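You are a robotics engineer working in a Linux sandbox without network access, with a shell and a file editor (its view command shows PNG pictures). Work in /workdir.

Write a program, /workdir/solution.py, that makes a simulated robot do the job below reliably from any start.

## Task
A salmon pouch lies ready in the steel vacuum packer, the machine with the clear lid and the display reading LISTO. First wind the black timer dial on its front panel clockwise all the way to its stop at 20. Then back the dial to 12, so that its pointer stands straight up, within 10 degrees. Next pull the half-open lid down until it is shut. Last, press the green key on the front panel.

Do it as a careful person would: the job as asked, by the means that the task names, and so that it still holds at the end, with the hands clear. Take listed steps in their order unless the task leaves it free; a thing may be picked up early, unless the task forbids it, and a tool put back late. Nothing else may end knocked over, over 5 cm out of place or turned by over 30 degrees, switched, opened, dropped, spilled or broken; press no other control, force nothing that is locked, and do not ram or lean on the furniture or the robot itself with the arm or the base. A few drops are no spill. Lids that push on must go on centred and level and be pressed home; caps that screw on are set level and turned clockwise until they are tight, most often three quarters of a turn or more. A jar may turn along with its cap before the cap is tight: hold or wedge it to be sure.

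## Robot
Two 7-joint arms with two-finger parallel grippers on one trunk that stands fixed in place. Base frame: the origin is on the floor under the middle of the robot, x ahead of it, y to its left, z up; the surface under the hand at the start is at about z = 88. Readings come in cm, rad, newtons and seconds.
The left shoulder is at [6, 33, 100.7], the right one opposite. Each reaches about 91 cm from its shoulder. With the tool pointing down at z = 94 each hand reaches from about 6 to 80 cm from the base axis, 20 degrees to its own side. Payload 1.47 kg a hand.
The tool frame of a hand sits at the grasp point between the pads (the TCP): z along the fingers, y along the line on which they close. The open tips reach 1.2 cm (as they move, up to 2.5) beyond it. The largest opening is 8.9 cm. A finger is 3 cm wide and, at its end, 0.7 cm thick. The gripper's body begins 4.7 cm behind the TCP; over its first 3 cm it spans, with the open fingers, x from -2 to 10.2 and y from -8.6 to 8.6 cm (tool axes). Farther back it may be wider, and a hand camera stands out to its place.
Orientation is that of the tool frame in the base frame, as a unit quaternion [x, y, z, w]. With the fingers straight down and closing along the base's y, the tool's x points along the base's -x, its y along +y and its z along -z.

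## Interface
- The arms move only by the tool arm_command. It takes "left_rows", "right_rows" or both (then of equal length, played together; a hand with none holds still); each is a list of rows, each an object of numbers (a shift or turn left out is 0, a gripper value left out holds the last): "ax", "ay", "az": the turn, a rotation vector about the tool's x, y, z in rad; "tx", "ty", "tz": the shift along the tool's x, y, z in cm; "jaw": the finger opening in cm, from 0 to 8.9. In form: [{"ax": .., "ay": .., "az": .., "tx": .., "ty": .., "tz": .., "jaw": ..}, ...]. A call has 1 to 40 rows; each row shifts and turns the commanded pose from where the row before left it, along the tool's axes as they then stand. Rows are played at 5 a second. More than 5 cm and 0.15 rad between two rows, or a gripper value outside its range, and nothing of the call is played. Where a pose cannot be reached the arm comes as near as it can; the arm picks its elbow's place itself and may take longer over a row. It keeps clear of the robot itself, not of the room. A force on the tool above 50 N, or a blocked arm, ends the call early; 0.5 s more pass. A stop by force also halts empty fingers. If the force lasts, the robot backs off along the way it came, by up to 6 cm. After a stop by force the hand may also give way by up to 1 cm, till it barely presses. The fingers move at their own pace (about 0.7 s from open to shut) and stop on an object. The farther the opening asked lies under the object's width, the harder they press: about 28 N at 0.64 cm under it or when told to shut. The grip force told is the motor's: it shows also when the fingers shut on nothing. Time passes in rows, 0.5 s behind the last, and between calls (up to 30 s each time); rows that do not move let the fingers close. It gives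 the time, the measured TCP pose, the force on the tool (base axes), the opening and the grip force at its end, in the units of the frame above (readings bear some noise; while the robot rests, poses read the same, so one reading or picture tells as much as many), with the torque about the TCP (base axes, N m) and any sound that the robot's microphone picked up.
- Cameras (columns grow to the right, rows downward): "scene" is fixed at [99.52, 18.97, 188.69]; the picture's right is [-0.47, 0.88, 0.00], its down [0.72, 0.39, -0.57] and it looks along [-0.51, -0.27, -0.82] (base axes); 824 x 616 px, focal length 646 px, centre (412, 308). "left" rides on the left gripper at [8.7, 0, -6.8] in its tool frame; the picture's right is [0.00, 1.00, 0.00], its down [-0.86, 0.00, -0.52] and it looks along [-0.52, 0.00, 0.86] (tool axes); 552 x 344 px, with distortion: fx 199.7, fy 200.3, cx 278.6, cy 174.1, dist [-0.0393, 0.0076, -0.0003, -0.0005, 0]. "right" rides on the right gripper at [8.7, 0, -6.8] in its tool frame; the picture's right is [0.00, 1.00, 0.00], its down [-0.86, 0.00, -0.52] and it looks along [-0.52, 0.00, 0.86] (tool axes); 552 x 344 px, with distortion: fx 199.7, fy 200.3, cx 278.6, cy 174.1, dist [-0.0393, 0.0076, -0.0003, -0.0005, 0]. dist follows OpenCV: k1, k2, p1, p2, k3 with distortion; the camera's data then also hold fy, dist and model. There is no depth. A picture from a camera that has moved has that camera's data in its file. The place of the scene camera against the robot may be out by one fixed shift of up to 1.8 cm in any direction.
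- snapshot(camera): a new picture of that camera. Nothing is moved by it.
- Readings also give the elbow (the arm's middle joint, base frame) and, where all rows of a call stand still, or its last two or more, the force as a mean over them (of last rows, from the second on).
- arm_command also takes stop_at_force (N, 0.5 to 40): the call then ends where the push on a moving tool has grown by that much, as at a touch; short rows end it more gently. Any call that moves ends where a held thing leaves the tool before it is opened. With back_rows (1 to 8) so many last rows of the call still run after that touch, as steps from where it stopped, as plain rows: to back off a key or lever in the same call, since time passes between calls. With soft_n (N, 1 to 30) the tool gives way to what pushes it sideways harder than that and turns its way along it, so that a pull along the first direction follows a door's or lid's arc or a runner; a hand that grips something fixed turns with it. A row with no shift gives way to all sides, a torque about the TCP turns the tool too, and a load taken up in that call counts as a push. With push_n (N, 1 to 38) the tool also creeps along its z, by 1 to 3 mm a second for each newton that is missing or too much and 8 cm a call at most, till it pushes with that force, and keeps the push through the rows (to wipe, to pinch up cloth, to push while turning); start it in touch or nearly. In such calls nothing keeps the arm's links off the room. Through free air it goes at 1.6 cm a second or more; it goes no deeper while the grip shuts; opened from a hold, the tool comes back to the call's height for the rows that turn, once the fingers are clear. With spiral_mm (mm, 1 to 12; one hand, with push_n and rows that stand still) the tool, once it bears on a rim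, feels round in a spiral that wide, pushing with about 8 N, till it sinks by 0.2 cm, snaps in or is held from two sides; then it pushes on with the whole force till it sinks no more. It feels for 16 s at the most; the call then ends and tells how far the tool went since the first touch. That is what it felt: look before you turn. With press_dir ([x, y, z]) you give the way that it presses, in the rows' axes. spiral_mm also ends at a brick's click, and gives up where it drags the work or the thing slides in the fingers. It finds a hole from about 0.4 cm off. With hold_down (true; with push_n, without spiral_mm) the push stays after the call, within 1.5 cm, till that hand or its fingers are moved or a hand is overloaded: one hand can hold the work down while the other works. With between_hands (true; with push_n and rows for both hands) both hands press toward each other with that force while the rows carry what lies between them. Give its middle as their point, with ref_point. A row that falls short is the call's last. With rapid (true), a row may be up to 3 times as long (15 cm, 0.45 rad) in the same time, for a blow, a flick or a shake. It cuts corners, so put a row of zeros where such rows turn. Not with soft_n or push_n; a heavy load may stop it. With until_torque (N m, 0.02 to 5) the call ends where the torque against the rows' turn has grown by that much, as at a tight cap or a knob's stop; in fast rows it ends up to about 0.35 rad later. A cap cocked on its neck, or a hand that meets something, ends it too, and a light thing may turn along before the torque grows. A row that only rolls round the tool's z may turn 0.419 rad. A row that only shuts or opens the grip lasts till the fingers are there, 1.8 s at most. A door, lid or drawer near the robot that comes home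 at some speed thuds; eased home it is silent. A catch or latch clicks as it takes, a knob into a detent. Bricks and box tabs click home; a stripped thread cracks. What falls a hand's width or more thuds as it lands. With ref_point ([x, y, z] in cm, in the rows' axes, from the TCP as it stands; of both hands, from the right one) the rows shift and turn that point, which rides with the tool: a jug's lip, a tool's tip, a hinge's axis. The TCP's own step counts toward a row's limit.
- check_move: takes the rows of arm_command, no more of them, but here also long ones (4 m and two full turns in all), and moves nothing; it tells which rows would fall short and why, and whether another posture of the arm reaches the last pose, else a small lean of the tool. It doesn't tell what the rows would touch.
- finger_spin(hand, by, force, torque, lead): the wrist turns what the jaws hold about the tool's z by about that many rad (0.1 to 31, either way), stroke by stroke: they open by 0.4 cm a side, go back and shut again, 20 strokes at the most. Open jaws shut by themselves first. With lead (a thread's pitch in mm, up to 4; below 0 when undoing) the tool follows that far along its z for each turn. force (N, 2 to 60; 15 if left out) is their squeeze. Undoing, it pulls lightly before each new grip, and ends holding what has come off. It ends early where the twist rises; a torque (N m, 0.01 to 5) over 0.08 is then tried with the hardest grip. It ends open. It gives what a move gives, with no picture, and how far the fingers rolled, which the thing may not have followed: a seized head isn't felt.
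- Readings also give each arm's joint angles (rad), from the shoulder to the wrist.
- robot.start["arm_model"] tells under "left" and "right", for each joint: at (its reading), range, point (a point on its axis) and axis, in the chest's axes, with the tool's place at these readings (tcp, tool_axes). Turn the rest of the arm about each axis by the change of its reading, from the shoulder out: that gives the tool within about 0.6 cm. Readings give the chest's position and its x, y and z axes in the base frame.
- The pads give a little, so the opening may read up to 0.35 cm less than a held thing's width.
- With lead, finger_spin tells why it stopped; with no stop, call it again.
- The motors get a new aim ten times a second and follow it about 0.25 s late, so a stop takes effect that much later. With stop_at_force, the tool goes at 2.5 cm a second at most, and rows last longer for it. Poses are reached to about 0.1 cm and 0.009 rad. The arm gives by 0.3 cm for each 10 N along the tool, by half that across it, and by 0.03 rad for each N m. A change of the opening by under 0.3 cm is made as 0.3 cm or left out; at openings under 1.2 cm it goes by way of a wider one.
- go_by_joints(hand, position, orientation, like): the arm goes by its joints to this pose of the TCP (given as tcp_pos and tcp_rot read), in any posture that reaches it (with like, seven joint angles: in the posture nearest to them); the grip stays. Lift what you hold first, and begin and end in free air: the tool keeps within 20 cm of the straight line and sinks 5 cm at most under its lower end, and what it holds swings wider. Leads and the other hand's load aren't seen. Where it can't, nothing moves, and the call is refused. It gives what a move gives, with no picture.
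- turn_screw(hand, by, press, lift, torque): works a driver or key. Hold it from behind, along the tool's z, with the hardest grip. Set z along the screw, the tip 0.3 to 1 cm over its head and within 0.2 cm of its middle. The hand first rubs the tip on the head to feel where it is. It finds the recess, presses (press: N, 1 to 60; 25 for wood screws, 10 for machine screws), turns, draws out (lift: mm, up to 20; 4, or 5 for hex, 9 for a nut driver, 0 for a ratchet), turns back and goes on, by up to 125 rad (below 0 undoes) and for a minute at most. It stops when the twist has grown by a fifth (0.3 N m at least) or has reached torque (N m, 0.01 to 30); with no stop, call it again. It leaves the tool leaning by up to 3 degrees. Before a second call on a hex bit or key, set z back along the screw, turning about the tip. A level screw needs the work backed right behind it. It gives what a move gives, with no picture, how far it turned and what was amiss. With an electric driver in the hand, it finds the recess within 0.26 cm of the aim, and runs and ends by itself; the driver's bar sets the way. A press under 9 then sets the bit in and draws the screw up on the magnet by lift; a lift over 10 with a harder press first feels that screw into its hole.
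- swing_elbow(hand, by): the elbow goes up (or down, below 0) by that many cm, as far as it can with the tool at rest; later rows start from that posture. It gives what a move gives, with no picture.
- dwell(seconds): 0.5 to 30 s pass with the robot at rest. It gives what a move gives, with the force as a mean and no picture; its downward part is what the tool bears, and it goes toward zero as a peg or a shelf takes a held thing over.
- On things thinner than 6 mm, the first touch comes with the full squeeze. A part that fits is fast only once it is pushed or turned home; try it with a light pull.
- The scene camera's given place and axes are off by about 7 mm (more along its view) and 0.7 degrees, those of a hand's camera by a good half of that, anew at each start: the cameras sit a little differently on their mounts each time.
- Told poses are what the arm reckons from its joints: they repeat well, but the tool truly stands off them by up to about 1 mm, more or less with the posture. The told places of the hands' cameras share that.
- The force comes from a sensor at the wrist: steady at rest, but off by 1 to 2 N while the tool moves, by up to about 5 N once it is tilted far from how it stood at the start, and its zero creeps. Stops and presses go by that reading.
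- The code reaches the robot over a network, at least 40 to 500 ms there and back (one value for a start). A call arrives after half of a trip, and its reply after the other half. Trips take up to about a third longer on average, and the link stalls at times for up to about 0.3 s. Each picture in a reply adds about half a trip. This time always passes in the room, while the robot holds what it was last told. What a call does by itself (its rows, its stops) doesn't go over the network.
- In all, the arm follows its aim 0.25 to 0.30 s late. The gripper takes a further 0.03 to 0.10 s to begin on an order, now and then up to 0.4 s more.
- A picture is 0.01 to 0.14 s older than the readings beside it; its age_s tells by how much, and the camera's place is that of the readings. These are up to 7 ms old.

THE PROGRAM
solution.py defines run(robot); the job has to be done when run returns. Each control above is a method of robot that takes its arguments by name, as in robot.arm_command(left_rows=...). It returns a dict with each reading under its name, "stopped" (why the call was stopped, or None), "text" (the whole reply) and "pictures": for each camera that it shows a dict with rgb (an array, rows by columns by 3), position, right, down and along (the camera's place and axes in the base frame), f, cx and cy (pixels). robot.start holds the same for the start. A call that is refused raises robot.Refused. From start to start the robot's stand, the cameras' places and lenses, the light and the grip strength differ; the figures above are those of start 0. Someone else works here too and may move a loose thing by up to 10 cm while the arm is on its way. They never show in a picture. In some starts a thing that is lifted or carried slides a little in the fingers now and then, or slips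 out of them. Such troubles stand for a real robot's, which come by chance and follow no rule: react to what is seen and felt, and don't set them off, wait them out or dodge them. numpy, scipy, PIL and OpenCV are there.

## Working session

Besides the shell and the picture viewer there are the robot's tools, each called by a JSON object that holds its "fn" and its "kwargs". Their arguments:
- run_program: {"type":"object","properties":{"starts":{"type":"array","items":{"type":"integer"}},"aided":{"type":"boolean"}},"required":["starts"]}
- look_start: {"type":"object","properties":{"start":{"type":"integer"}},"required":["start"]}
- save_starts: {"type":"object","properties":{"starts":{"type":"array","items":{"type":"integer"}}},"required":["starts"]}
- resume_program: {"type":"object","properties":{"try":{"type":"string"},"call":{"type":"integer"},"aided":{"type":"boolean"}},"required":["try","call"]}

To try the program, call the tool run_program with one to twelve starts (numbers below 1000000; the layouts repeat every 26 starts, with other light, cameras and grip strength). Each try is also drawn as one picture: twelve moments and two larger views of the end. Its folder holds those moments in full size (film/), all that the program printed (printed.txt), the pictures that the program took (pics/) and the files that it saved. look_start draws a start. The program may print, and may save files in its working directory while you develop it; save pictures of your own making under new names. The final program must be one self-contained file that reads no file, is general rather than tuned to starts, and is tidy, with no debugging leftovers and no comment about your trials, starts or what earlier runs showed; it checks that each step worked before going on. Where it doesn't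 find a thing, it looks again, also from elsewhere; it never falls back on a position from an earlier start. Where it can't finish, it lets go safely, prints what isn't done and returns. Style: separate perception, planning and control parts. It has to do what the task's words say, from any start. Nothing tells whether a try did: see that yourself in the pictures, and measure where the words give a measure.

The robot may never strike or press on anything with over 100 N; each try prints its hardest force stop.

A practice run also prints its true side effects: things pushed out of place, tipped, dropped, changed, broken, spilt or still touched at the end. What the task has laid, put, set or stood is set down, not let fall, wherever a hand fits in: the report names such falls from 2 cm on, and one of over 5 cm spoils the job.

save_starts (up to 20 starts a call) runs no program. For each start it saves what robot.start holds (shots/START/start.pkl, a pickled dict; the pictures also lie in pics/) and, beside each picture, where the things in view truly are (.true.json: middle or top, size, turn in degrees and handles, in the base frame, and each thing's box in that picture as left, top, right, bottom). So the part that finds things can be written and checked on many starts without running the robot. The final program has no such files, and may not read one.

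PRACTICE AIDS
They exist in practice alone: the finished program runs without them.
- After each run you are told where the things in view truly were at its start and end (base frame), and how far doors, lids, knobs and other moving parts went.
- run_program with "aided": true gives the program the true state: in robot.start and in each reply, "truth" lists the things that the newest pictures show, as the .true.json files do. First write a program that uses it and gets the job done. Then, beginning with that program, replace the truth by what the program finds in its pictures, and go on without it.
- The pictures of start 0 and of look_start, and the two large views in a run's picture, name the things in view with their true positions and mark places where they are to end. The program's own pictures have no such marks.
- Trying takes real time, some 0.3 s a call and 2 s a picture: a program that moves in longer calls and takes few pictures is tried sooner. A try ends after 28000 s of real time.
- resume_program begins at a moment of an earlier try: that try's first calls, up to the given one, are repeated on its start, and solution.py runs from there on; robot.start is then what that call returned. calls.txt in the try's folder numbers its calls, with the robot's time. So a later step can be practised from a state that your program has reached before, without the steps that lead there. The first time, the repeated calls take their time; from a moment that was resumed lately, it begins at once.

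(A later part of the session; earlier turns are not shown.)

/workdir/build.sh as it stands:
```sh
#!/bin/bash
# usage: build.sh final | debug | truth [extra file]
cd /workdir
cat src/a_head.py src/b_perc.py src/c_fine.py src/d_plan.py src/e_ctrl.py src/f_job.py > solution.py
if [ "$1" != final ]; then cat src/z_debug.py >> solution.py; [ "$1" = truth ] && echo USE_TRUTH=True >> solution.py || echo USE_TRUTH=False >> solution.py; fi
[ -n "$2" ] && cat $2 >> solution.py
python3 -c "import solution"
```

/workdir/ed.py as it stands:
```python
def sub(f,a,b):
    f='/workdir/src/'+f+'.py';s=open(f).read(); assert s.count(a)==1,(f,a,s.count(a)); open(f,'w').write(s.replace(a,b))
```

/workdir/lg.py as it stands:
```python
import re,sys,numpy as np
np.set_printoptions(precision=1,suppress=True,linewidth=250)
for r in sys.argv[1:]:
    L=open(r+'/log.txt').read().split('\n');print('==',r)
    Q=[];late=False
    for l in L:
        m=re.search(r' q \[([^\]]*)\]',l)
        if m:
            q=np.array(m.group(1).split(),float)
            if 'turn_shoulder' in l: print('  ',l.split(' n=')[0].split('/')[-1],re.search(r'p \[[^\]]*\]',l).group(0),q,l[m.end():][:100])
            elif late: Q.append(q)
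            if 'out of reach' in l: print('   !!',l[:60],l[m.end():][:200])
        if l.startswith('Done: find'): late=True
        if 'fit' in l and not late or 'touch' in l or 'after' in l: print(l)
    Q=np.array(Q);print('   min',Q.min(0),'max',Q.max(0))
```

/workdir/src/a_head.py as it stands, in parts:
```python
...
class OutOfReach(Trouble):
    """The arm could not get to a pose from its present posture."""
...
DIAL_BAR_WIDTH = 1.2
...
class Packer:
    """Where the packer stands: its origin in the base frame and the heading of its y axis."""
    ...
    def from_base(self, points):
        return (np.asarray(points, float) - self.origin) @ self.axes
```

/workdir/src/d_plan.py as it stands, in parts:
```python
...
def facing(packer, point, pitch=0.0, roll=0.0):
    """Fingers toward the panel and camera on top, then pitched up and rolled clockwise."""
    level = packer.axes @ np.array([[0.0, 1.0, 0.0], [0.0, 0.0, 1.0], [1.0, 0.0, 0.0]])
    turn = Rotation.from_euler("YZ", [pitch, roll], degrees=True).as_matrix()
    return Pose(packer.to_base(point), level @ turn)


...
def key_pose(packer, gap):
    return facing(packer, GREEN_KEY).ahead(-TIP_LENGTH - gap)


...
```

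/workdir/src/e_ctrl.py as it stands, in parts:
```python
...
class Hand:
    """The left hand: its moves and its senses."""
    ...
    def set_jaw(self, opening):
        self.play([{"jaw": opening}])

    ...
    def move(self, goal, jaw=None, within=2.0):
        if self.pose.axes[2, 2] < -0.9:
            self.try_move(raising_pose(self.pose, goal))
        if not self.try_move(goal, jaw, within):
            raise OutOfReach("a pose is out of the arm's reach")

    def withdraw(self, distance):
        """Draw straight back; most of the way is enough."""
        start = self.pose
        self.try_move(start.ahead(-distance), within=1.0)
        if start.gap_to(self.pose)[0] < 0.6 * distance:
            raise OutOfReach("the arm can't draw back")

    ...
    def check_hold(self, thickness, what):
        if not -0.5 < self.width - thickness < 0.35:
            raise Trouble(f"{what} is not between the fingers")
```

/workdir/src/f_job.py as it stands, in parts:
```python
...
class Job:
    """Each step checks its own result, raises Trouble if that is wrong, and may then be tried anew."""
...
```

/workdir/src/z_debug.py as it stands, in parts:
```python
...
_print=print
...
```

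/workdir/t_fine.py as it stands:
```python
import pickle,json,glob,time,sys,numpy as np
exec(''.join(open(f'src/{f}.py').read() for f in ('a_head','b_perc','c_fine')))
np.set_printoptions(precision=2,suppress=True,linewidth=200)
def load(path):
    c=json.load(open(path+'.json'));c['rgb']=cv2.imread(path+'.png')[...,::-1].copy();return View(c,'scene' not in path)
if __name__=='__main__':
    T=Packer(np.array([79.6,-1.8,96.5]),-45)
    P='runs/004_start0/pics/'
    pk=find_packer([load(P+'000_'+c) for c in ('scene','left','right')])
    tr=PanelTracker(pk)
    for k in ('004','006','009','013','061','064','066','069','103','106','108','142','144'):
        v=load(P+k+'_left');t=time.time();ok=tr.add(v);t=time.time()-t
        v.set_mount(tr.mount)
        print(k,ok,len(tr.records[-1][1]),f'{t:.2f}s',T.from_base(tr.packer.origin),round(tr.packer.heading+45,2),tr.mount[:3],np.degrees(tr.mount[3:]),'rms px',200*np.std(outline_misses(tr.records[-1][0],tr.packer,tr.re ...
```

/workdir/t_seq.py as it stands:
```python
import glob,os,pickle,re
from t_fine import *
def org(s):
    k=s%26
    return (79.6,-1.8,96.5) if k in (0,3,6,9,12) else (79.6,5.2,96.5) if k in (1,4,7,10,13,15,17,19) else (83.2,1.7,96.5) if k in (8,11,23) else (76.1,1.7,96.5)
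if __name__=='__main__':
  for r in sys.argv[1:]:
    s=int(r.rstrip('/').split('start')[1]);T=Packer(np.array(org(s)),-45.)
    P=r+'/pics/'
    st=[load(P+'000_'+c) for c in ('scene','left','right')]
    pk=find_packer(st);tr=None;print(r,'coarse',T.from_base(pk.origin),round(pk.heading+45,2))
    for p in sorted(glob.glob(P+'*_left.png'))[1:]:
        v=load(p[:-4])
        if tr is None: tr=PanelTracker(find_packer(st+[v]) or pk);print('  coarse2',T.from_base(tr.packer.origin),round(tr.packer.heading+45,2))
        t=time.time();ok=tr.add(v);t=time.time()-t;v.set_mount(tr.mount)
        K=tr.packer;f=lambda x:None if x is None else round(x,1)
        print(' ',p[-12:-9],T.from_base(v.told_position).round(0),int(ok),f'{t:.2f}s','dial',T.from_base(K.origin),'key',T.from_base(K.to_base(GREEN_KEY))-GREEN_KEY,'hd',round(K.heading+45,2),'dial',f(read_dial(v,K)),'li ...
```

View /workdir/runs/010_start6/film.png

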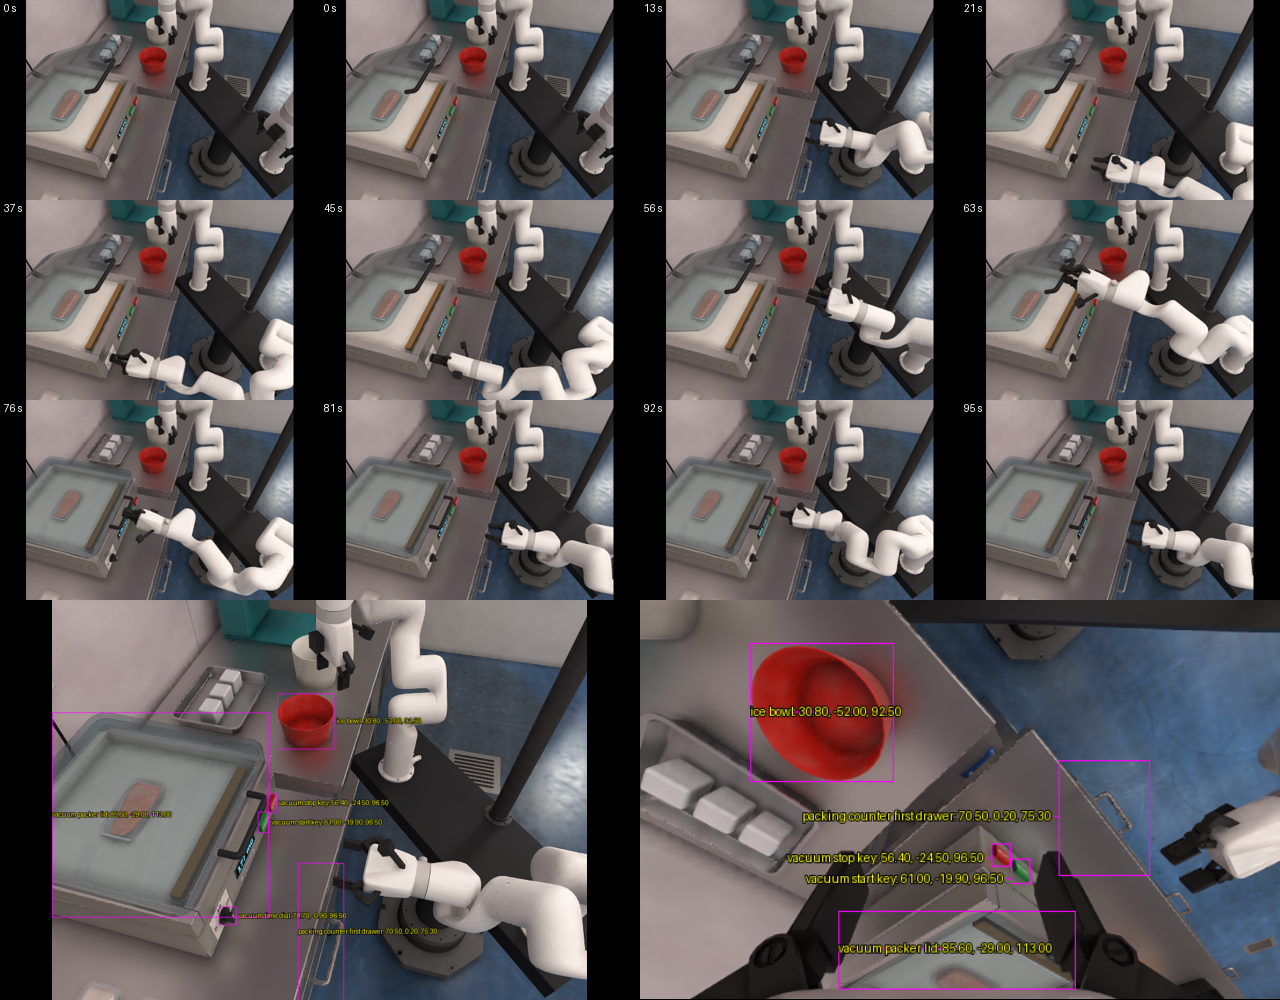

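```bash
cd /workdir && grep -v snap runs/010_start7/log.txt | cut -c1-170 | head -42; python3 t_seq.py runs/010_start7 2>&1 | head -20; grep -h -o '"age_s": [0-9.]*' runs/010_start7/pics/*left.json | tr '\n' ' '; cat runs/010_start7/pics/000_left.json
```

```text
6.0 survey/move n=19 p [ 15.24 -32.86  22.39] e [-14.1 -45.1   0. ] F [-0.3 -0.3  0.7] T [-0.04 -0.01 -0.04] w 8.88 q [ 1.  -0.8 -0.6  2.2  0.   0.9 -0.6]
8.2 survey/move n=7 p [ 16.11 -24.13   8.81] e [ 0.8 -0.1 -0. ] F [-0.  -0.4  0.7] T [-0.13  0.01 -0.01] w 8.88 q [ 2.  -1.1 -1.5  2.8 -0.2 -0.9 -1. ]
   fit True 48 [ 0.61 -0.63  0.44] -0.6 [-0. -0. -0.] [ 0.02  0.33 -0.54]
10.5 survey/turn_shoulder_over n=0 p [ 16.14 -24.18   8.77] e [ 1.  0. -0.] F [ 0.4 -0.3  0.7] T [-0.13  0.01  0.02] w 8.88 q [ 2.1 -0.5 -1.9  2.7 -0.6 -1.1 -0.3]
11.7 survey/turn_shoulder_over n=0 p [ 15.97 -24.2    8.82] e [ 1.  0. -0.] F [-0.2 -0.4  1. ] T [-0.16  0.   -0.03] w 8.88 q [ 2.2 -0.4 -2.   2.7 -0.6 -1.1 -0.2]
12.9 survey/turn_shoulder_over n=0 p [ 16.02 -24.18   8.8 ] e [ 1.  0. -0.] F [-0.1 -0.6  1.1] T [-0.17  0.   -0.02] w 8.88 q [ 2.2 -0.4 -2.   2.7 -0.6 -1.1 -0.1]
17.5 survey/turn_shoulder_over/go_by_joints n=0 p [ 15.99 -24.18   8.81] e [0.6 0.  0. ] F [-0.2 -0.4  1.3] T [-0.21 -0.01 -0.05] w 8.88 q [-0.9  0.4  1.1  2.7 -0.6 -1.2 
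19.3 survey/turn_shoulder_over n=0 p [ 16.   -24.19   8.81] e [0.9 0.2 0.2] F [-0.4 -0.4  1.3] T [-0.19 -0.01 -0.06] w 8.88 q [-1.2  1.1  1.6  2.8 -0.2 -0.9 -1. ]
22.6 survey/move n=12 p [  0.5  -13.1    0.31] e [-0.4 -0.4 79.7] F [-0.3 -0.4  1. ] T [-0.15  0.01 -0.04] w 2.69 q [-0.8  1.3  1.1  2.  -1.  -0.6 -1.7]
   fit True 32 [ 0.62 -0.53  0.36] -0.45 [-0.09  0.04  0.09] [ 0.08  0.49 -0.65]
Done: find the packer (its dial is at [78.8  5.1 96.9])
26.3 look_at_dial/move n=12 p [  0.52 -12.98   0.4 ] e [-0.6  0.1  0.1] F [-0.2 -0.4  1.2] T [-0.18  0.01 -0.01] w 2.69 q [-1.   1.5  1.3  2.1 -0.6 -0.4 -1. ]
   fit True 48 [ 0.52 -0.3   0.3 ] -0.45 [0.04 0.05 0.36] [ 0.21  0.29 -0.79]
    vacuum time dial 0.11693093098416948
30.2 look_at_dial/move n=13 p [  0.4  -12.8    0.28] e [ -0.5   0.  -90.2] F [-0.  -0.3  1.1] T [-0.17  0.    0.  ] w 2.69 q [-1.   1.7  1.6  2.1  0.1 -0.4 -0.2]
   fit True 24 [ 0.48 -0.26  0.35] -0.48 [-0.03  0.05  0.38] [ 0.28  0.31 -0.8 ]
    vacuum time dial 1.1156301461560052
32.3 grip_dial/move n=3 p [ 0.45 -6.59  0.25] e [ -0.6  -0.2 -88.7] F [-0.2 -0.5  1.2] T [-0.18  0.01 -0.02] w 2.69 q [-0.8  1.7  1.6  1.9  0.  -0.3 -0.2]
37.9 wind_dial/grip_dial/creep n=28 p [ 0.42 -3.59  0.32] e [ -0.2   0.4 -88.7] F [-0.1 -1.   1. ] T [-0.14  0.   -0.05] w 2.69 q [-0.7  1.7  1.6  1.8  0.  -0.3 -0.2] sto
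38.9 wind_dial/grip_dial n=1 p [ 0.4  -3.82  0.27] e [ -0.2   0.3 -88.6] F [-0.3 -0.3  1.2] T [-0.18  0.01 -0.04] w 2.69 q [-0.7  1.7  1.6  1.8  0.  -0.3 -0.2]
40.1 grip_dial/grip/set_jaw n=1 p [ 0.43 -3.91  0.48] e [ -0.2   0.5 -88.7] F [-0.1 -2.1  4.3] T [-0.19 -0.04 -0.01] w 1.08 q [-0.7  1.7  1.6  1.8  0.  -0.3 -0.2]
   touch est [-0.03 -0.88 -0.01] true [ 0.43 -1.14  0.34]
   after [0.48 0.1  0.35] -0.49 [-0.03 -0.13  0.69]
42.0 wind_dial/turn_dial n=5 p [ 0.45 -3.9   0.39] e [ -0.3   0.4 -57. ] F [-0.2 -0.2  3.9] T [-0.04  0.    0.02] w 1.08 q [-0.7  1.7  1.5  1.8 -0.2 -0.3 -0.4]
43.9 wind_dial/turn_dial n=5 p [ 0.47 -3.9   0.33] e [ -0.2   0.3 -24.7] F [-0.5 -0.5  1.6] T [-0.02 -0.02  0.03] w 1.08 q [-0.7  1.6  1.4  1.8 -0.5 -0.4 -0.7]
45.8 wind_dial/turn_dial n=5 p [ 0.44 -3.89  0.28] e [-0.2  0.2  7.3] F [-1.  -0.3 -2.3] T [ 0.16 -0.01 -0.06] w 1.08 q [-0.6  1.5  1.3  1.7 -0.7 -0.4 -0.9] heard: click
47.6 wind_dial/turn_dial n=5 p [ 0.43 -3.9   0.25] e [-0.3  0.2 39.1] F [-1.2 -0.2 -2.4] T [-0.14 -0.03  0.1 ] w 1.08 q [-0.6  1.5  1.2  1.6 -1.  -0.4 -1.2]
49.4 wind_dial/turn_dial n=5 p [ 0.42 -3.88  0.23] e [-0.3  0.3 71. ] F [-1.2 -0.5 -1.4] T [-0.29 -0.02  0.1 ] w 1.08 q [-0.5  1.3  1.   1.6 -1.1 -0.5 -1.4]
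50.7 wind_dial/turn_dial n=2 p [ 0.42 -3.87  0.24] e [-0.4  0.1 84.2] F [-0.6  0.4  0.4] T [-0.12  0.04  0.2 ] w 1.08 q [-0.5  1.3  1.   1.5 -1.1 -0.6 -1.6]
53.9 wind_dial n=20 p [ 0.42 -3.87  0.23] e [-0.4  0.2 90.5] F [-0.5 -0.5  1. ] T [-0.16 -0.08 -0.19] w 1.08 q [-0.5  1.3  0.9  1.5 -1.1 -0.6 -1.7] heard: click stopped i
55.3 wind_dial n=11 p [ 0.42 -3.87  0.23] e [-0.4  0.2 90.5] F [-0.6 -0.1  1.1] T [-0.18 -0.02  0.11] w 1.08 q [-0.5  1.3  0.9  1.5 -1.1 -0.6 -1.7] stopped in row 3 (left
Done: wind the dial to its stop (the stop was felt at 181 degrees)
57.2 set_dial/turn_dial n=5 p [ 0.42 -3.89  0.24] e [-0.4  0.1 58.7] F [ 0.1 -0.5  0.8] T [-0.01  0.04 -0.38] w 1.08 q [-0.6  1.4  1.1  1.6 -1.1 -0.5 -1.3]
59.0 set_dial/turn_dial n=5 p [ 0.44 -3.9   0.26] e [-0.4  0.1 26.7] F [ 1.1 -0.2  2.2] T [-0.32  0.04 -0.04] w 1.08 q [-0.6  1.5  1.2  1.7 -0.9 -0.4 -1. ]
60.9 set_dial/turn_dial n=5 p [ 0.45 -3.9   0.29] e [-0.6  0.1 -0.1] F [ 0.6 -0.7  3.2] T [ 0.06  0.06 -0.05] w 1.08 q [-0.6  1.6  1.3  1.7 -0.8 -0.4 -0.8] heard: click
62.1 set_dial/let_go/set_jaw n=1 p [ 0.42 -3.9   0.19] e [-0.7  0.2 -0.2] F [-0.2 -0.5  1.1] T [-0.17  0.   -0.04] w 2.69 q [-0.6  1.6  1.3  1.7 -0.8 -0.4 -0.8]
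63.7 let_go/withdraw n=3 p [  0.4  -11.83   0.21] e [-0.4  0.  -0. ] F [ 0.1 -0.4  1.2] T [-0.19 -0.01  0.02] w 2.69 q [-0.9  1.5  1.3  2.  -0.8 -0.4 -0.8]
64.8 look_at_dial/move n=1 p [  0.38 -12.36   0.34] e [-0.3  0.1 -0. ] F [ 0.1 -0.3  1. ] T [-0.14  0.01  0.01] w 2.69 q [-0.9  1.5  1.3  2.  -0.8 -0.4 -0.8]
   fit True 48 [0.47 0.1  0.34] -0.45 [-0.02 -0.13  0.69] [ 0.32  0.3  -0.84]
    vacuum time dial 90.21141809481998
Done: back the dial to 12 (the pointer is 0.2 degrees off upright)
68.8 look_at_lid/move n=13 p [ 15.11 -24.16  31.75] e [-0.6 11.8  0.1] F [-0.2 -0.5  1.3] T [-0.19  0.01 -0.03] w 2.69 q [-1.5  0.9  2.1  2.5 -0.3 -0.6 -0.5]
runs/010_start7 coarse [ 0.59 -0.53  0.71] 1.0
  coarse2 [ 0.58 -0.28  0.6 ] 0.65
  002 [ 20. -59.  33.] 0 0.03s dial [ 0.58 -0.28  0.6 ] key [0.59 0.02 0.6 ] hd 0.65 dial None lid None
  007 [ 16. -31.  18.] 1 0.04s dial [ 0.61 -0.63  0.45] key [ 0.6  -0.91  0.45] hd -0.61 dial 0.3 lid None
  017 [  9. -20.   2.] 1 0.04s dial [ 0.62 -0.53  0.36] key [ 0.61 -0.73  0.36] hd -0.46 dial -0.1 lid None
  019 [  0. -20.   9.] 1 0.06s dial [ 0.52 -0.3   0.3 ] key [ 0.51 -0.5   0.3 ] hd -0.46 dial 0.1 lid None
  022 [ -8. -19.   0.] 1 0.08s dial [ 0.48 -0.26  0.35] key [ 0.47 -0.48  0.35] hd -0.48 dial 1.1 lid None
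  046 [  0. -19.   9.] 1 0.07s dial [ 0.47 -0.24  0.34] key [ 0.46 -0.45  0.34] hd -0.45 dial 90.2 lid None
  049 [ 15. -32.  39.] 0 0.03s dial [ 0.47 -0.24  0.34] key [ 0.46 -0.45  0.34] hd -0.45 dial None lid 24.4
  051 [  7. -15.  32.] 0 0.03s dial [ 0.47 -0.24  0.34] key [ 0.46 -0.45  0.34] hd -0.45 dial None lid 24.8
  067 [ 15. -31.  17.] 1 0.11s dial [ 0.48 -0.22  0.33] key [ 0.47 -0.39  0.33] hd -0.37 dial 90.9 lid -0.2
  070 [ 15. -31.  17.] 1 0.12s dial [ 0.49 -0.21  0.32] key [ 0.48 -0.37  0.32] hd -0.36 dial 88.9 lid -0.1
  072 [ 26. -17.   9.] 1 0.15s dial [ 0.5  -0.21  0.32] key [ 0.49 -0.45  0.32] hd -0.54 dial None lid None
  080 [ 15. -31.  17.] 1 0.18s dial [ 0.51 -0.25  0.31] key [ 0.5  -0.48  0.31] hd -0.51 dial 88.9 lid -0.2
"age_s": 0.028 "age_s": 0.03 "age_s": 0.031 "age_s": 0.056 "age_s": 0.045 "age_s": 0.051 "age_s": 0.052 "age_s": 0.024 "age_s": 0.033 "age_s": 0.052 "age_s": 0.034 "age_s": 0.051 "age_s": 0.025 {"position": [23.93, 33.03, 129.63], "right": [0.0054, 1.0, 0.0052], "down": [0.8536, -0.0073, 0.5209], "along": [0.5209, 0.0016, -0.8536], "f": 199.7, "cx": 278.6, "cy": 174.1, "fy": 200.3, "dist": [-0.0393, 0.0076, -0.0003, -0.0005, 0], "model": "radial", "age_s": 0.028}
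```

```bash
cd /workdir && python3 - <<'EOF'
from ed import sub
sub('d_plan','''    poses = []
    for heading, sideways in ((-30.0, 0.0), (-70.0, -8.0), (10.0, 0.0), (-40.0, 8.0)):
        poses.append(facing(Packer(start.position + [0.0, sideways, 0.0], heading), np.zeros(3), pitch=-15.0))
    return poses
''','''    stands = (((16.0, -16.0, -6.0), -40.0), ((20.0, -6.0, -10.0), -30.0),
              ((12.0, -24.0, -6.0), -65.0), ((20.0, -8.0, -6.0), 0.0))
    return [facing(Packer(start.position + shift, heading), np.zeros(3), pitch=-5.0)
            for shift, heading in stands]
''')
EOF
cat > /tmp/x2.py <<'EOF'

# fault injection
_fp=find_packer
_cnt={}
def once(k,n=1):
    _cnt[k]=_cnt.get(k,0)+1;return _cnt[k]<=n
def find_packer(views):
    if len(views)<7:
        if len(views)>3:
            r=_fp([views[0]]+views[3:]);r2=_fp(views[3:]);pk=_SPY[0].pk
            _print('search',len(views),None if r is None else pk.from_base(r.origin),None if r2 is None else pk.from_base(r2.origin))
        return None
    return _fp(views)
_td=Job.turn_dial
def _turn(self,goal):
    if goal>100 and once('slip'):
        _td(self,120.);self.hand.set_jaw(2.0);self.hand.check_hold(DIAL_BAR_WIDTH,'the dial')
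    if goal<100 and once('lean'): return _td(self,72.)
    _td(self,goal)
Job.turn_dial=_turn
_ch=Hand.check_hold
def _chk(self,t,what):
    if what=='the handle' and not once('h',3) and once('h2'): raise OutOfReach('injected')
    _ch(self,t,what)
Hand.check_hold=_chk
_pk=Job.push_key
def _push(self):
    if once('key'): self.hand.move(key_pose(self.packer,2.),jaw=0.);self.hand.withdraw(5.);return
    _pk(self)
Job.push_key=_push
_df=display_face
_F=[]
def display_face(v,p):
    f=_df(v,p);_F.append(f);_print('likeness',round(float(f@_F[0]),2));return f
EOF
./build.sh debug /tmp/x2.py; cat t_coarse.py
```

```text
import pickle,json,glob,time,sys,numpy as np
exec(open('src/a_head.py').read()+open('src/b_perc.py').read())
np.set_printoptions(precision=1,suppress=True,linewidth=200)
for s in sorted(int(p.split('/')[1]) for p in glob.glob('shots/*')):
    d=pickle.load(open(f'shots/{s}/start.pkl','rb'))
    th={t['name']:t for c in ('scene','left','right') for t in json.load(open(f'shots/{s}/pics/000_{c}.true.json'))['things']}
    o=np.array(th['vacuum time dial']['pivot']);T=Packer(o,-45)
    vs=[View(p,k!='scene') for k,p in d['pictures'].items()]
    t=time.time();P=find_packer(vs);t=time.time()-t
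    info=[]
    for v in vs:
        r=colour_rays(v)
        info.append(' '.join(f"{k[:2]}{len(r[k])}:{np.linalg.norm(ray_misses(T.to_base(COLOUR_MARKS[k]),v.position,r[k]),axis=-1).min():.1f}" for k in r))
    print(s,None if P is None else (T.from_base(P.to_base([15,0,0]))-[15,0,0],round(P.heading+45,1)),f'{t:.1f}s',info)
```

{"fn": "run_program", "kwargs": {"starts": [9,14], "aided": true}}

```text
start 9: the program ran to its end; ended at 199 s after 122 calls; force stops 0; side effects: none; picture: runs/011_start9/film.png
truly, at the start (base frame, cm): vacuum time dial middle [78.7, -0.9, 96.5], turned to 0.0 degrees (shut 0.0, open 180.0); vacuum packer lid middle [87.7, -31.2, 123.0], turned to 25.0 degrees (shut 0.0, open 60.0); vacuum start key middle [61.0, -19.9, 96.5], slid to -0.0 (shut 0.0, open 0.5); vacuum stop key middle [56.4, -24.5, 96.5], slid to -0.0 (shut 0.0, open 0.5); ice bowl middle [30.8, -52.0, 92.5], turned 45.0 degrees
truly, at the end (base frame, cm): vacuum time dial middle [78.7, -0.9, 96.5], turned to 89.9 degrees (shut 0.0, open 180.0); vacuum packer lid middle [85.6, -29.0, 113.0], turned to -0.0 degrees (shut 0.0, open 60.0); vacuum start key middle [61.0, -19.9, 96.5], slid to -0.0 (shut 0.0, open 0.5); vacuum stop key middle [56.4, -24.5, 96.5], slid to -0.0 (shut 0.0, open 0.5); packing counter first drawer middle [70.5, 0.2, 75.3], slid to 0.0 (shut 0.0, open 34.0); ice bowl middle [30.8, -52.0, 92.5], turned 45.0 degrees
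truly, parts that move: vacuum time dial turns from 0 (shut) to 180 (open) degrees: 0 at the start, 0 to 180 on the way, 89.9 at the end; vacuum packer lid turns from 0 (shut) to 60 (open) degrees: 25 at the start, 0 to 25 on the way, -0 at the end; vacuum start key slides from 0 (shut) to 5 (open) mm: -0 at the start, -0 to 5 on the way, -0 at the end; vacuum stop key slides from 0 (shut) to 5 (open) mm: -0 at the start, -0 to -0 on the way, -0 at the end; packing counter first drawer slides from 0 (shut) to 340 (open) mm: 0 at the start, 0 to 0 on the way, 0 at the end
search 4 [ 0.22  0.05 -0.56] None
search 5 [ 0.24  0.11 -0.48] [ 0.2   0.42 -0.42]
search 6 [ 0.06 -0.16 -0.31] [-0.02 -0.12 -0.19]
Done: find the packer (its dial is at [79.1 -1.4 96.5])
Could not wind the dial to its stop: the dial is not between the fingers
Done: wind the dial to its stop (the stop was felt at 180 degrees)
Could not back the dial to 12: the pointer leans by -17 degrees
Done: back the dial to 12 (the pointer is 0.6 degrees off upright)
Could not shut the lid: injected
Done: shut the lid (it stands at 0.1 degrees)
likeness 1.0
likeness 1.0
Could not press the green key: the display still reads as before
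likeness 0.99
likeness 0.53
Done: press the green key (the display has changed)

start 14: the program ran to its end; ended at 196 s after 121 calls; force stops 0; side effects: none; picture: runs/011_start14/film.png
truly, at the start (base frame, cm): vacuum time dial middle [75.1, 2.6, 96.5], turned to 0.0 degrees (shut 0.0, open 180.0); vacuum packer lid middle [84.2, -27.6, 123.0], turned to 25.0 degrees (shut 0.0, open 60.0); vacuum start key middle [57.4, -16.4, 96.5], slid to -0.0 (shut 0.0, open 0.5); vacuum stop key middle [52.8, -21.0, 96.5], slid to -0.0 (shut 0.0, open 0.5); ice bowl middle [27.3, -48.5, 92.5], turned 45.0 degrees
truly, at the end (base frame, cm): vacuum time dial middle [75.1, 2.6, 96.5], turned to 90.3 degrees (shut 0.0, open 180.0); vacuum packer lid middle [82.1, -25.5, 113.0], turned to -0.0 degrees (shut 0.0, open 60.0); vacuum start key middle [57.4, -16.4, 96.5], slid to -0.0 (shut 0.0, open 0.5); vacuum stop key middle [52.8, -21.0, 96.5], slid to -0.0 (shut 0.0, open 0.5); packing counter first drawer middle [67.0, 3.7, 75.3], slid to 0.0 (shut 0.0, open 34.0); ice bowl middle [27.3, -48.5, 92.5], turned 45.0 degrees
truly, parts that move: vacuum time dial turns from 0 (shut) to 180 (open) degrees: 0 at the start, 0 to 180 on the way, 90.3 at the end; vacuum packer lid turns from 0 (shut) to 60 (open) degrees: 25 at the start, 0 to 25 on the way, -0 at the end; vacuum start key slides from 0 (shut) to 5 (open) mm: -0 at the start, -0 to 5 on the way, -0 at the end; vacuum stop key slides from 0 (shut) to 5 (open) mm: -0 at the start, -0 to -0 on the way, -0 at the end; packing counter first drawer slides from 0 (shut) to 340 (open) mm: 0 at the start, 0 to 0 on the way, 0 at the end
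search 4 [-0.59 -0.88  0.93] None
search 5 [-0.49 -0.61  0.58] [-0.35 -0.01  0.23]
search 6 [-0.52 -0.6   0.56] [-0.44 -0.23  0.3 ]
Done: find the packer (its dial is at [76.3  1.8 96.4])
Could not wind the dial to its stop: the dial is not between the fingers
Done: wind the dial to its stop (the stop was felt at 180 degrees)
Could not back the dial to 12: the pointer leans by -18 degrees
Done: back the dial to 12 (the pointer is 0.9 degrees off upright)
Could not shut the lid: injected
Done: shut the lid (it stands at 0.2 degrees)
likeness 1.0
likeness 0.99
Could not press the green key: the display still reads as before
likeness 0.98
likeness 0.44
Done: press the green key (the display has changed)
```

{"fn": "save_starts", "kwargs": {"starts": [500,501,502,503,504,505,506,507,508,509,510,511,512,513,514,515,516,517,518,519]}}

```text
shots/500: start.pkl, pics/000_scene.true.json, pics/000_right.true.json, pics/000_left.true.json
shots/501: start.pkl, pics/000_scene.true.json, pics/000_right.true.json, pics/000_left.true.json
shots/502: start.pkl, pics/000_scene.true.json, pics/000_right.true.json, pics/000_left.true.json
shots/503: start.pkl, pics/000_scene.true.json, pics/000_right.true.json, pics/000_left.true.json
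shots/504: start.pkl, pics/000_scene.true.json, pics/000_right.true.json, pics/000_left.true.json
shots/505: start.pkl, pics/000_scene.true.json, pics/000_right.true.json, pics/000_left.true.json
shots/506: start.pkl, pics/000_scene.true.json, pics/000_right.true.json, pics/000_left.true.json
shots/507: start.pkl, pics/000_scene.true.json, pics/000_right.true.json, pics/000_left.true.json
shots/508: start.pkl, pics/000_scene.true.json, pics/000_right.true.json, pics/000_left.true.json
shots/509: start.pkl, pics/000_scene.true.json, pics/000_right.true.json, pics/000_left.true.json
shots/510: start.pkl, pics/000_scene.true.json, pics/000_right.true.json, pics/000_left.true.json
shots/511: start.pkl, pics/000_scene.true.json, pics/000_right.true.json, pics/000_left.true.json
shots/512: start.pkl, pics/000_scene.true.json, pics/000_right.true.json, pics/000_left.true.json
shots/513: start.pkl, pics/000_scene.true.json, pics/000_right.true.json, pics/000_left.true.json
shots/514: start.pkl, pics/000_scene.true.json, pics/000_right.true.json, pics/000_left.true.json
shots/515: start.pkl, pics/000_scene.true.json, pics/000_right.true.json, pics/000_left.true.json
shots/516: start.pkl, pics/000_scene.true.json, pics/000_right.true.json, pics/000_left.true.json
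shots/517: start.pkl, pics/000_scene.true.json, pics/000_right.true.json, pics/000_left.true.json
shots/518: start.pkl, pics/000_scene.true.json, pics/000_right.true.json, pics/000_left.true.json
shots/519: start.pkl, pics/000_scene.true.json, pics/000_right.true.json, pics/000_left.true.json
```

{"fn": "save_starts", "kwargs": {"starts": [520,521,522,523,524,525,526,527,528,529,530,531,532,533,534,535,536,537,538,539]}}

```text
shots/520: start.pkl, pics/000_scene.true.json, pics/000_right.true.json, pics/000_left.true.json
shots/521: start.pkl, pics/000_scene.true.json, pics/000_right.true.json, pics/000_left.true.json
shots/522: start.pkl, pics/000_scene.true.json, pics/000_right.true.json, pics/000_left.true.json
shots/523: start.pkl, pics/000_scene.true.json, pics/000_right.true.json, pics/000_left.true.json
shots/524: start.pkl, pics/000_scene.true.json, pics/000_right.true.json, pics/000_left.true.json
shots/525: start.pkl, pics/000_scene.true.json, pics/000_right.true.json, pics/000_left.true.json
shots/526: start.pkl, pics/000_scene.true.json, pics/000_right.true.json, pics/000_left.true.json
shots/527: start.pkl, pics/000_scene.true.json, pics/000_right.true.json, pics/000_left.true.json
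shots/528: start.pkl, pics/000_scene.true.json, pics/000_right.true.json, pics/000_left.true.json
shots/529: start.pkl, pics/000_scene.true.json, pics/000_right.true.json, pics/000_left.true.json
shots/530: start.pkl, pics/000_scene.true.json, pics/000_right.true.json, pics/000_left.true.json
shots/531: start.pkl, pics/000_scene.true.json, pics/000_right.true.json, pics/000_left.true.json
shots/532: start.pkl, pics/000_scene.true.json, pics/000_right.true.json, pics/000_left.true.json
shots/533: start.pkl, pics/000_scene.true.json, pics/000_right.true.json, pics/000_left.true.json
shots/534: start.pkl, pics/000_scene.true.json, pics/000_right.true.json, pics/000_left.true.json
shots/535: start.pkl, pics/000_scene.true.json, pics/000_right.true.json, pics/000_left.true.json
shots/536: start.pkl, pics/000_scene.true.json, pics/000_right.true.json, pics/000_left.true.json
shots/537: start.pkl, pics/000_scene.true.json, pics/000_right.true.json, pics/000_left.true.json
shots/538: start.pkl, pics/000_scene.true.json, pics/000_right.true.json, pics/000_left.true.json
shots/539: start.pkl, pics/000_scene.true.json, pics/000_right.true.json, pics/000_left.true.json
```

```bash
cd /workdir && python3 t_coarse.py | awk '$1>=500' | sed 's/np.float64//; s/array//' | cut -c1-150; python3 lg.py runs/011_* | cut -c1-200 | grep -vE "fit|turn_shoulder_over p"
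```

```text
500 (([ 0.3,  0.1, -0.1]), (0.5)) 0.0s ['gr1:1.8 re1:1.9 gl1:2.3', 'gr1:0.5 re1:0.5', 'gr1:0.2 re3:0.2 gl1:0.6']
501 (([-0.3, -0.3,  0. ]), (1.1)) 0.0s ['gr1:2.1 re1:2.1 gl1:1.4', 'gr1:0.5 re1:0.7', 'gr1:0.3 re2:0.3 gl1:0.6']
502 (([ 0.5, -0.2,  0.5]), (0.7)) 0.1s ['gr2:0.7 re2:0.8 gl2:1.2', 'gr1:0.2 re1:0.2', 'gr1:0.7 re2:0.7 gl1:2.1']
503 (([ 0.4, -0. ,  0. ]), (1.2)) 0.0s ['gr1:2.7 re1:2.6 gl1:2.6', 'gr1:0.3 re1:0.4 gl1:1.7', 'gr1:0.2 re2:0.1 gl1:0.6']
504 (([0.3, 0.1, 0.2]), (0.7)) 0.1s ['gr3:1.9 re3:2.2 gl1:1.8', 're1:0.6', 'gr1:0.3 re2:0.4 gl1:0.2']
505 (([-0. ,  0. ,  0.2]), (1.3)) 0.1s ['gr3:1.4 re2:1.7 gl1:1.4', 'gr1:0.8 re1:0.7', 'gr1:0.2 re2:0.1 gl1:0.5']
506 (([-0.3,  0.3,  0. ]), (1.1)) 0.0s ['gr1:1.5 re1:1.6 gl1:0.9', 'gr1:0.6 re1:0.5', 'gr1:0.5 re4:0.5 gl1:0.2']
507 (([-0.2,  0.5, -0.4]), (-0.2)) 0.1s ['gr3:0.7 re3:0.4', 're1:0.5', 'gr1:0.5 re3:0.5 gl1:0.0']
508 (([0.2, 0.4, 0. ]), (0.9)) 0.1s ['gr2:2.3 re3:2.5 gl1:2.1', 'gr1:0.8 re2:0.8', 'gr1:0.3 re3:0.4 gl1:0.7']
509 (([-0. ,  0.4, -0.5]), (1.1)) 0.1s ['gr3:2.5 re2:2.5 gl4:2.4', 're2:0.6', 'gr1:0.2 re3:0.2 gl1:0.6']
510 (([-0.1, -0.3, -0.3]), (1.1)) 0.1s ['gr2:1.3 re3:1.5 gl1:1.4', 'gr1:0.2 re1:0.1', 'gr1:0.7 re2:0.8 gl1:1.0']
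511 (([ 0.1,  0.8, -0.9]), (1.0)) 0.0s ['gr1:1.1 re1:1.2 gl1:0.7', 're2:1.4', 'gr1:0.3 re4:0.3 gl1:0.1']
512 (([ 0.5,  0.7, -0.9]), (0.8)) 0.0s ['gr1:0.9 re1:0.9 gl1:0.5', 'gr1:1.8 re1:0.9', 'gr1:0.3 re2:0.3 gl1:0.8']
513 (([-0.3,  0.5, -0.7]), (0.4)) 0.1s ['gr3:1.6 re3:1.6', 're1:0.5', 'gr1:0.8 re2:0.9 gl1:0.7']
514 (([ 0.5,  0.1, -0. ]), (0.7)) 0.1s ['gr3:0.7 re1:0.7 gl1:0.6', 'gr1:0.4 re1:0.5', 'gr1:0.6 re2:0.6 gl1:1.0']
515 (([0.7, 0.2, 0. ]), (0.2)) 0.0s ['gr1:1.7 re2:1.7', 'gr1:0.4 re1:0.4', 'gr1:0.6 re2:0.6 gl1:1.1']
516 (([ 0.1,  0.2, -0.9]), (0.5)) 0.0s ['gr1:1.3 re1:1.3 gl1:0.7', 'gr1:0.6 re1:0.4', 'gr1:1.1 re2:1.2 gl1:1.4']
517 (([ 0.3, -0.4, -0.1]), (0.9)) 0.1s ['gr3:2.4 re4:2.2 gl1:62.4', 'gr1:0.3 re1:0.4', 'gr1:1.2 re2:1.2 gl1:1.6']
518 (([ 0.5, -0.3,  0.3]), (0.3)) 0.0s ['gr1:0.8 re1:0.8 gl1:0.9', 'gr1:0.1 re1:0.1', 'gr1:0.6 re3:0.6 gl1:0.9']
519 (([0.4, 0.1, 0.5]), (1.1)) 0.0s ['gr1:1.6 re1:1.6 gl1:1.3', 'gr1:0.4 re1:0.4', 'gr1:0.7 re3:0.6 gl1:0.7']
520 (([-0.2,  0.1, -0.3]), (0.6)) 0.0s ['gr1:0.6 re1:0.5 gl1:0.8', 'gr1:0.3 re1:0.3 gl1:2.1', 'gr1:0.2 re2:0.2 gl1:0.5']
521 (([ 0.5, -0. ,  0.2]), (0.5)) 0.0s ['gr1:1.0 re1:1.0 gl1:1.0', 're1:0.1', 'gr1:0.8 re3:0.8 gl1:3.2']
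522 (([0.4, 0.3, 0.1]), (0.1)) 0.1s ['gr2:0.3 re3:0.3', 'gr1:0.9 re1:0.8', 'gr1:0.7 re3:0.7 gl1:1.0']
523 (([ 0.5, -0.2, -0.2]), (0.2)) 0.0s ['gr1:0.4 re1:0.5 gl1:0.9', 'gr1:0.5 re1:0.6 gl1:2.7', 'gr1:0.5 re2:0.5 gl1:0.8']
524 (([-0.4,  0.6, -0.1]), (1.1)) 0.0s ['gr1:1.8 re1:1.8 gl1:1.2', 're2:0.8', 'gr1:0.6 re3:0.6 gl1:0.3']
525 (([ 0.2, -0.1,  0.1]), (0.4)) 0.1s ['gr3:0.7 re3:0.9', 'gr1:0.1 re1:0.1', 'gr1:0.2 re3:0.2 gl1:0.5']
526 (([ 0.3,  0. , -0.3]), (0.3)) 0.1s ['gr2:1.3 re3:1.1 gl1:1.0', 'gr1:0.1 re1:0.2 gl1:2.3', 'gr1:0.5 re2:0.5 gl1:1.0']
527 (([1.1, 0.1, 0.4]), (-0.6)) 0.0s ['gr1:0.7 re1:0.7 gl2:1.6', 'gr1:0.9 re1:0.4', 'gr1:1.4 re2:1.3 gl1:3.8']
528 (([ 0.1,  0.7, -0.9]), (0.7)) 0.0s ['gr1:1.2 re1:1.2 gl1:1.4', 'gr1:1.0 re1:1.0', 'gr1:0.6 re3:0.6 gl1:0.9']
529 (([0.6, 0.2, 0.1]), (0.6)) 0.0s ['gr1:1.7 re1:1.7 gl1:1.2', 'gr1:0.4 re1:0.4', 'gr1:0.7 re2:0.7 gl1:1.0']
530 (([-0. ,  0.5, -0.1]), (1.6)) 0.0s ['gr2:1.1 re1:1.0 gl2:0.7', 're2:1.0', 'gr1:0.3 re3:0.3 gl1:0.4']
531 (([-0. ,  0.1, -0.3]), (1.1)) 0.0s ['gr1:1.6 re1:1.7 gl1:1.1', 'gr1:0.7 re1:0.7', 'gr1:1.2 re3:1.1 gl1:1.4']
532 (([-0.2,  0.1, -0.6]), (1.0)) 0.1s ['gr2:0.9 re1:1.0 gl1:0.4', 'gr1:0.2 re1:0.1 gl1:2.2', 'gr1:0.5 re2:0.6 gl1:0.8']
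533 (([ 0.1,  0.4, -0.9]), (0.5)) 0.0s ['gr1:1.5 re1:1.5 gl1:0.9', 're1:0.8', 'gr1:0.5 re2:0.5 gl1:0.8']
534 (([ 0.1, -0.2,  0. ]), (0.9)) 0.0s ['gr1:0.7 re1:0.8 gl1:0.9', 'gr1:0.1 re1:0.2', 'gr1:0.0 re3:0.1 gl1:0.4']
535 (([-0.2,  0.3, -0.1]), (0.6)) 0.0s ['gr1:1.9 re1:1.8 gl1:1.9', 're1:0.3', 'gr1:0.3 re3:0.3 gl1:0.3']
536 (([0.5, 0.3, 0. ]), (0.0)) 0.1s ['gr2:0.5 re1:0.9 gl1:1.0', 'gr1:0.7 re1:0.7', 'gr1:0.4 re2:0.4 gl1:0.7']
537 (([-0. ,  0. , -0.4]), (0.6)) 0.1s ['gr3:0.7 re1:0.6 gl1:0.8', 're1:0.6', 'gr1:0.2 re3:0.2 gl1:0.7']
538 (([ 1.4, -0.4,  0.2]), (0.8)) 0.1s ['gr2:0.9 re1:0.9 gl1:1.2', 'gr1:0.6 re2:0.6', 'gr1:2.1 re3:2.1 gl1:2.3']
539 (([-0.3,  0.6, -0.5]), (0.2)) 0.1s ['gr2:0.9 re2:1.0 gl2:2.0', 'gr1:1.3 re1:0.5', 'gr1:0.5 re2:0.6 gl1:0.3']
== runs/011_start14
   touch est [ 0.01 -1.37 -0.11] true [-0.12 -1.29 -0.27]
   after [-0.13 -0.04 -0.16] -0.19 [0.32 0.31 0.52]
   touch est [ 0.03 -1.22  0.04] true [-0.11 -1.26 -0.12]
   after [-0.13 -0.02 -0.16] -0.25 [0.33 0.32 0.53]
   touch est [ 0.08 -1.25 -0.04] true [-0.06 -1.28 -0.2 ]
   after [-0.13 -0.02 -0.16] -0.27 [0.32 0.34 0.53]
   go_by_joints p [ 14.64 -24.18   7.75] [-0.8  0.4  1.1  2.7 -0.5 -1.2 -0.2] 
   min [-1.2 -1.1 -1.6  1.5 -1.  -1.6 -2.3] max [2.1 1.8 1.9 2.9 0.1 2.2 2.1]
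== runs/011_start9
   touch est [-0.02 -0.55  0.03] true [ 0.02 -1.2   0.02]
   after [ 0.04  0.03 -0.  ] -0.07 [-0.14 -0.42  0.31]
   touch est [-0.06 -1.23  0.09] true [-0.02 -1.2   0.08]
   after [ 0.04  0.04 -0.  ] -0.16 [-0.14 -0.44  0.33]
   touch est [-0.11 -1.24 -0.05] true [-0.07 -1.2  -0.05]
   after [0.05 0.05 0.  ] -0.19 [-0.15 -0.43  0.33]
   go_by_joints p [ 14.91 -24.03   7.99] [-0.4  0.4  0.8  2.6 -0.4 -1.2 -0.1] 
   min [-1.  -1.1 -1.6  1.1 -0.9 -1.5 -2.3] max [2.3 1.8 1.9 2.8 0.1 2.2 2.2]
```

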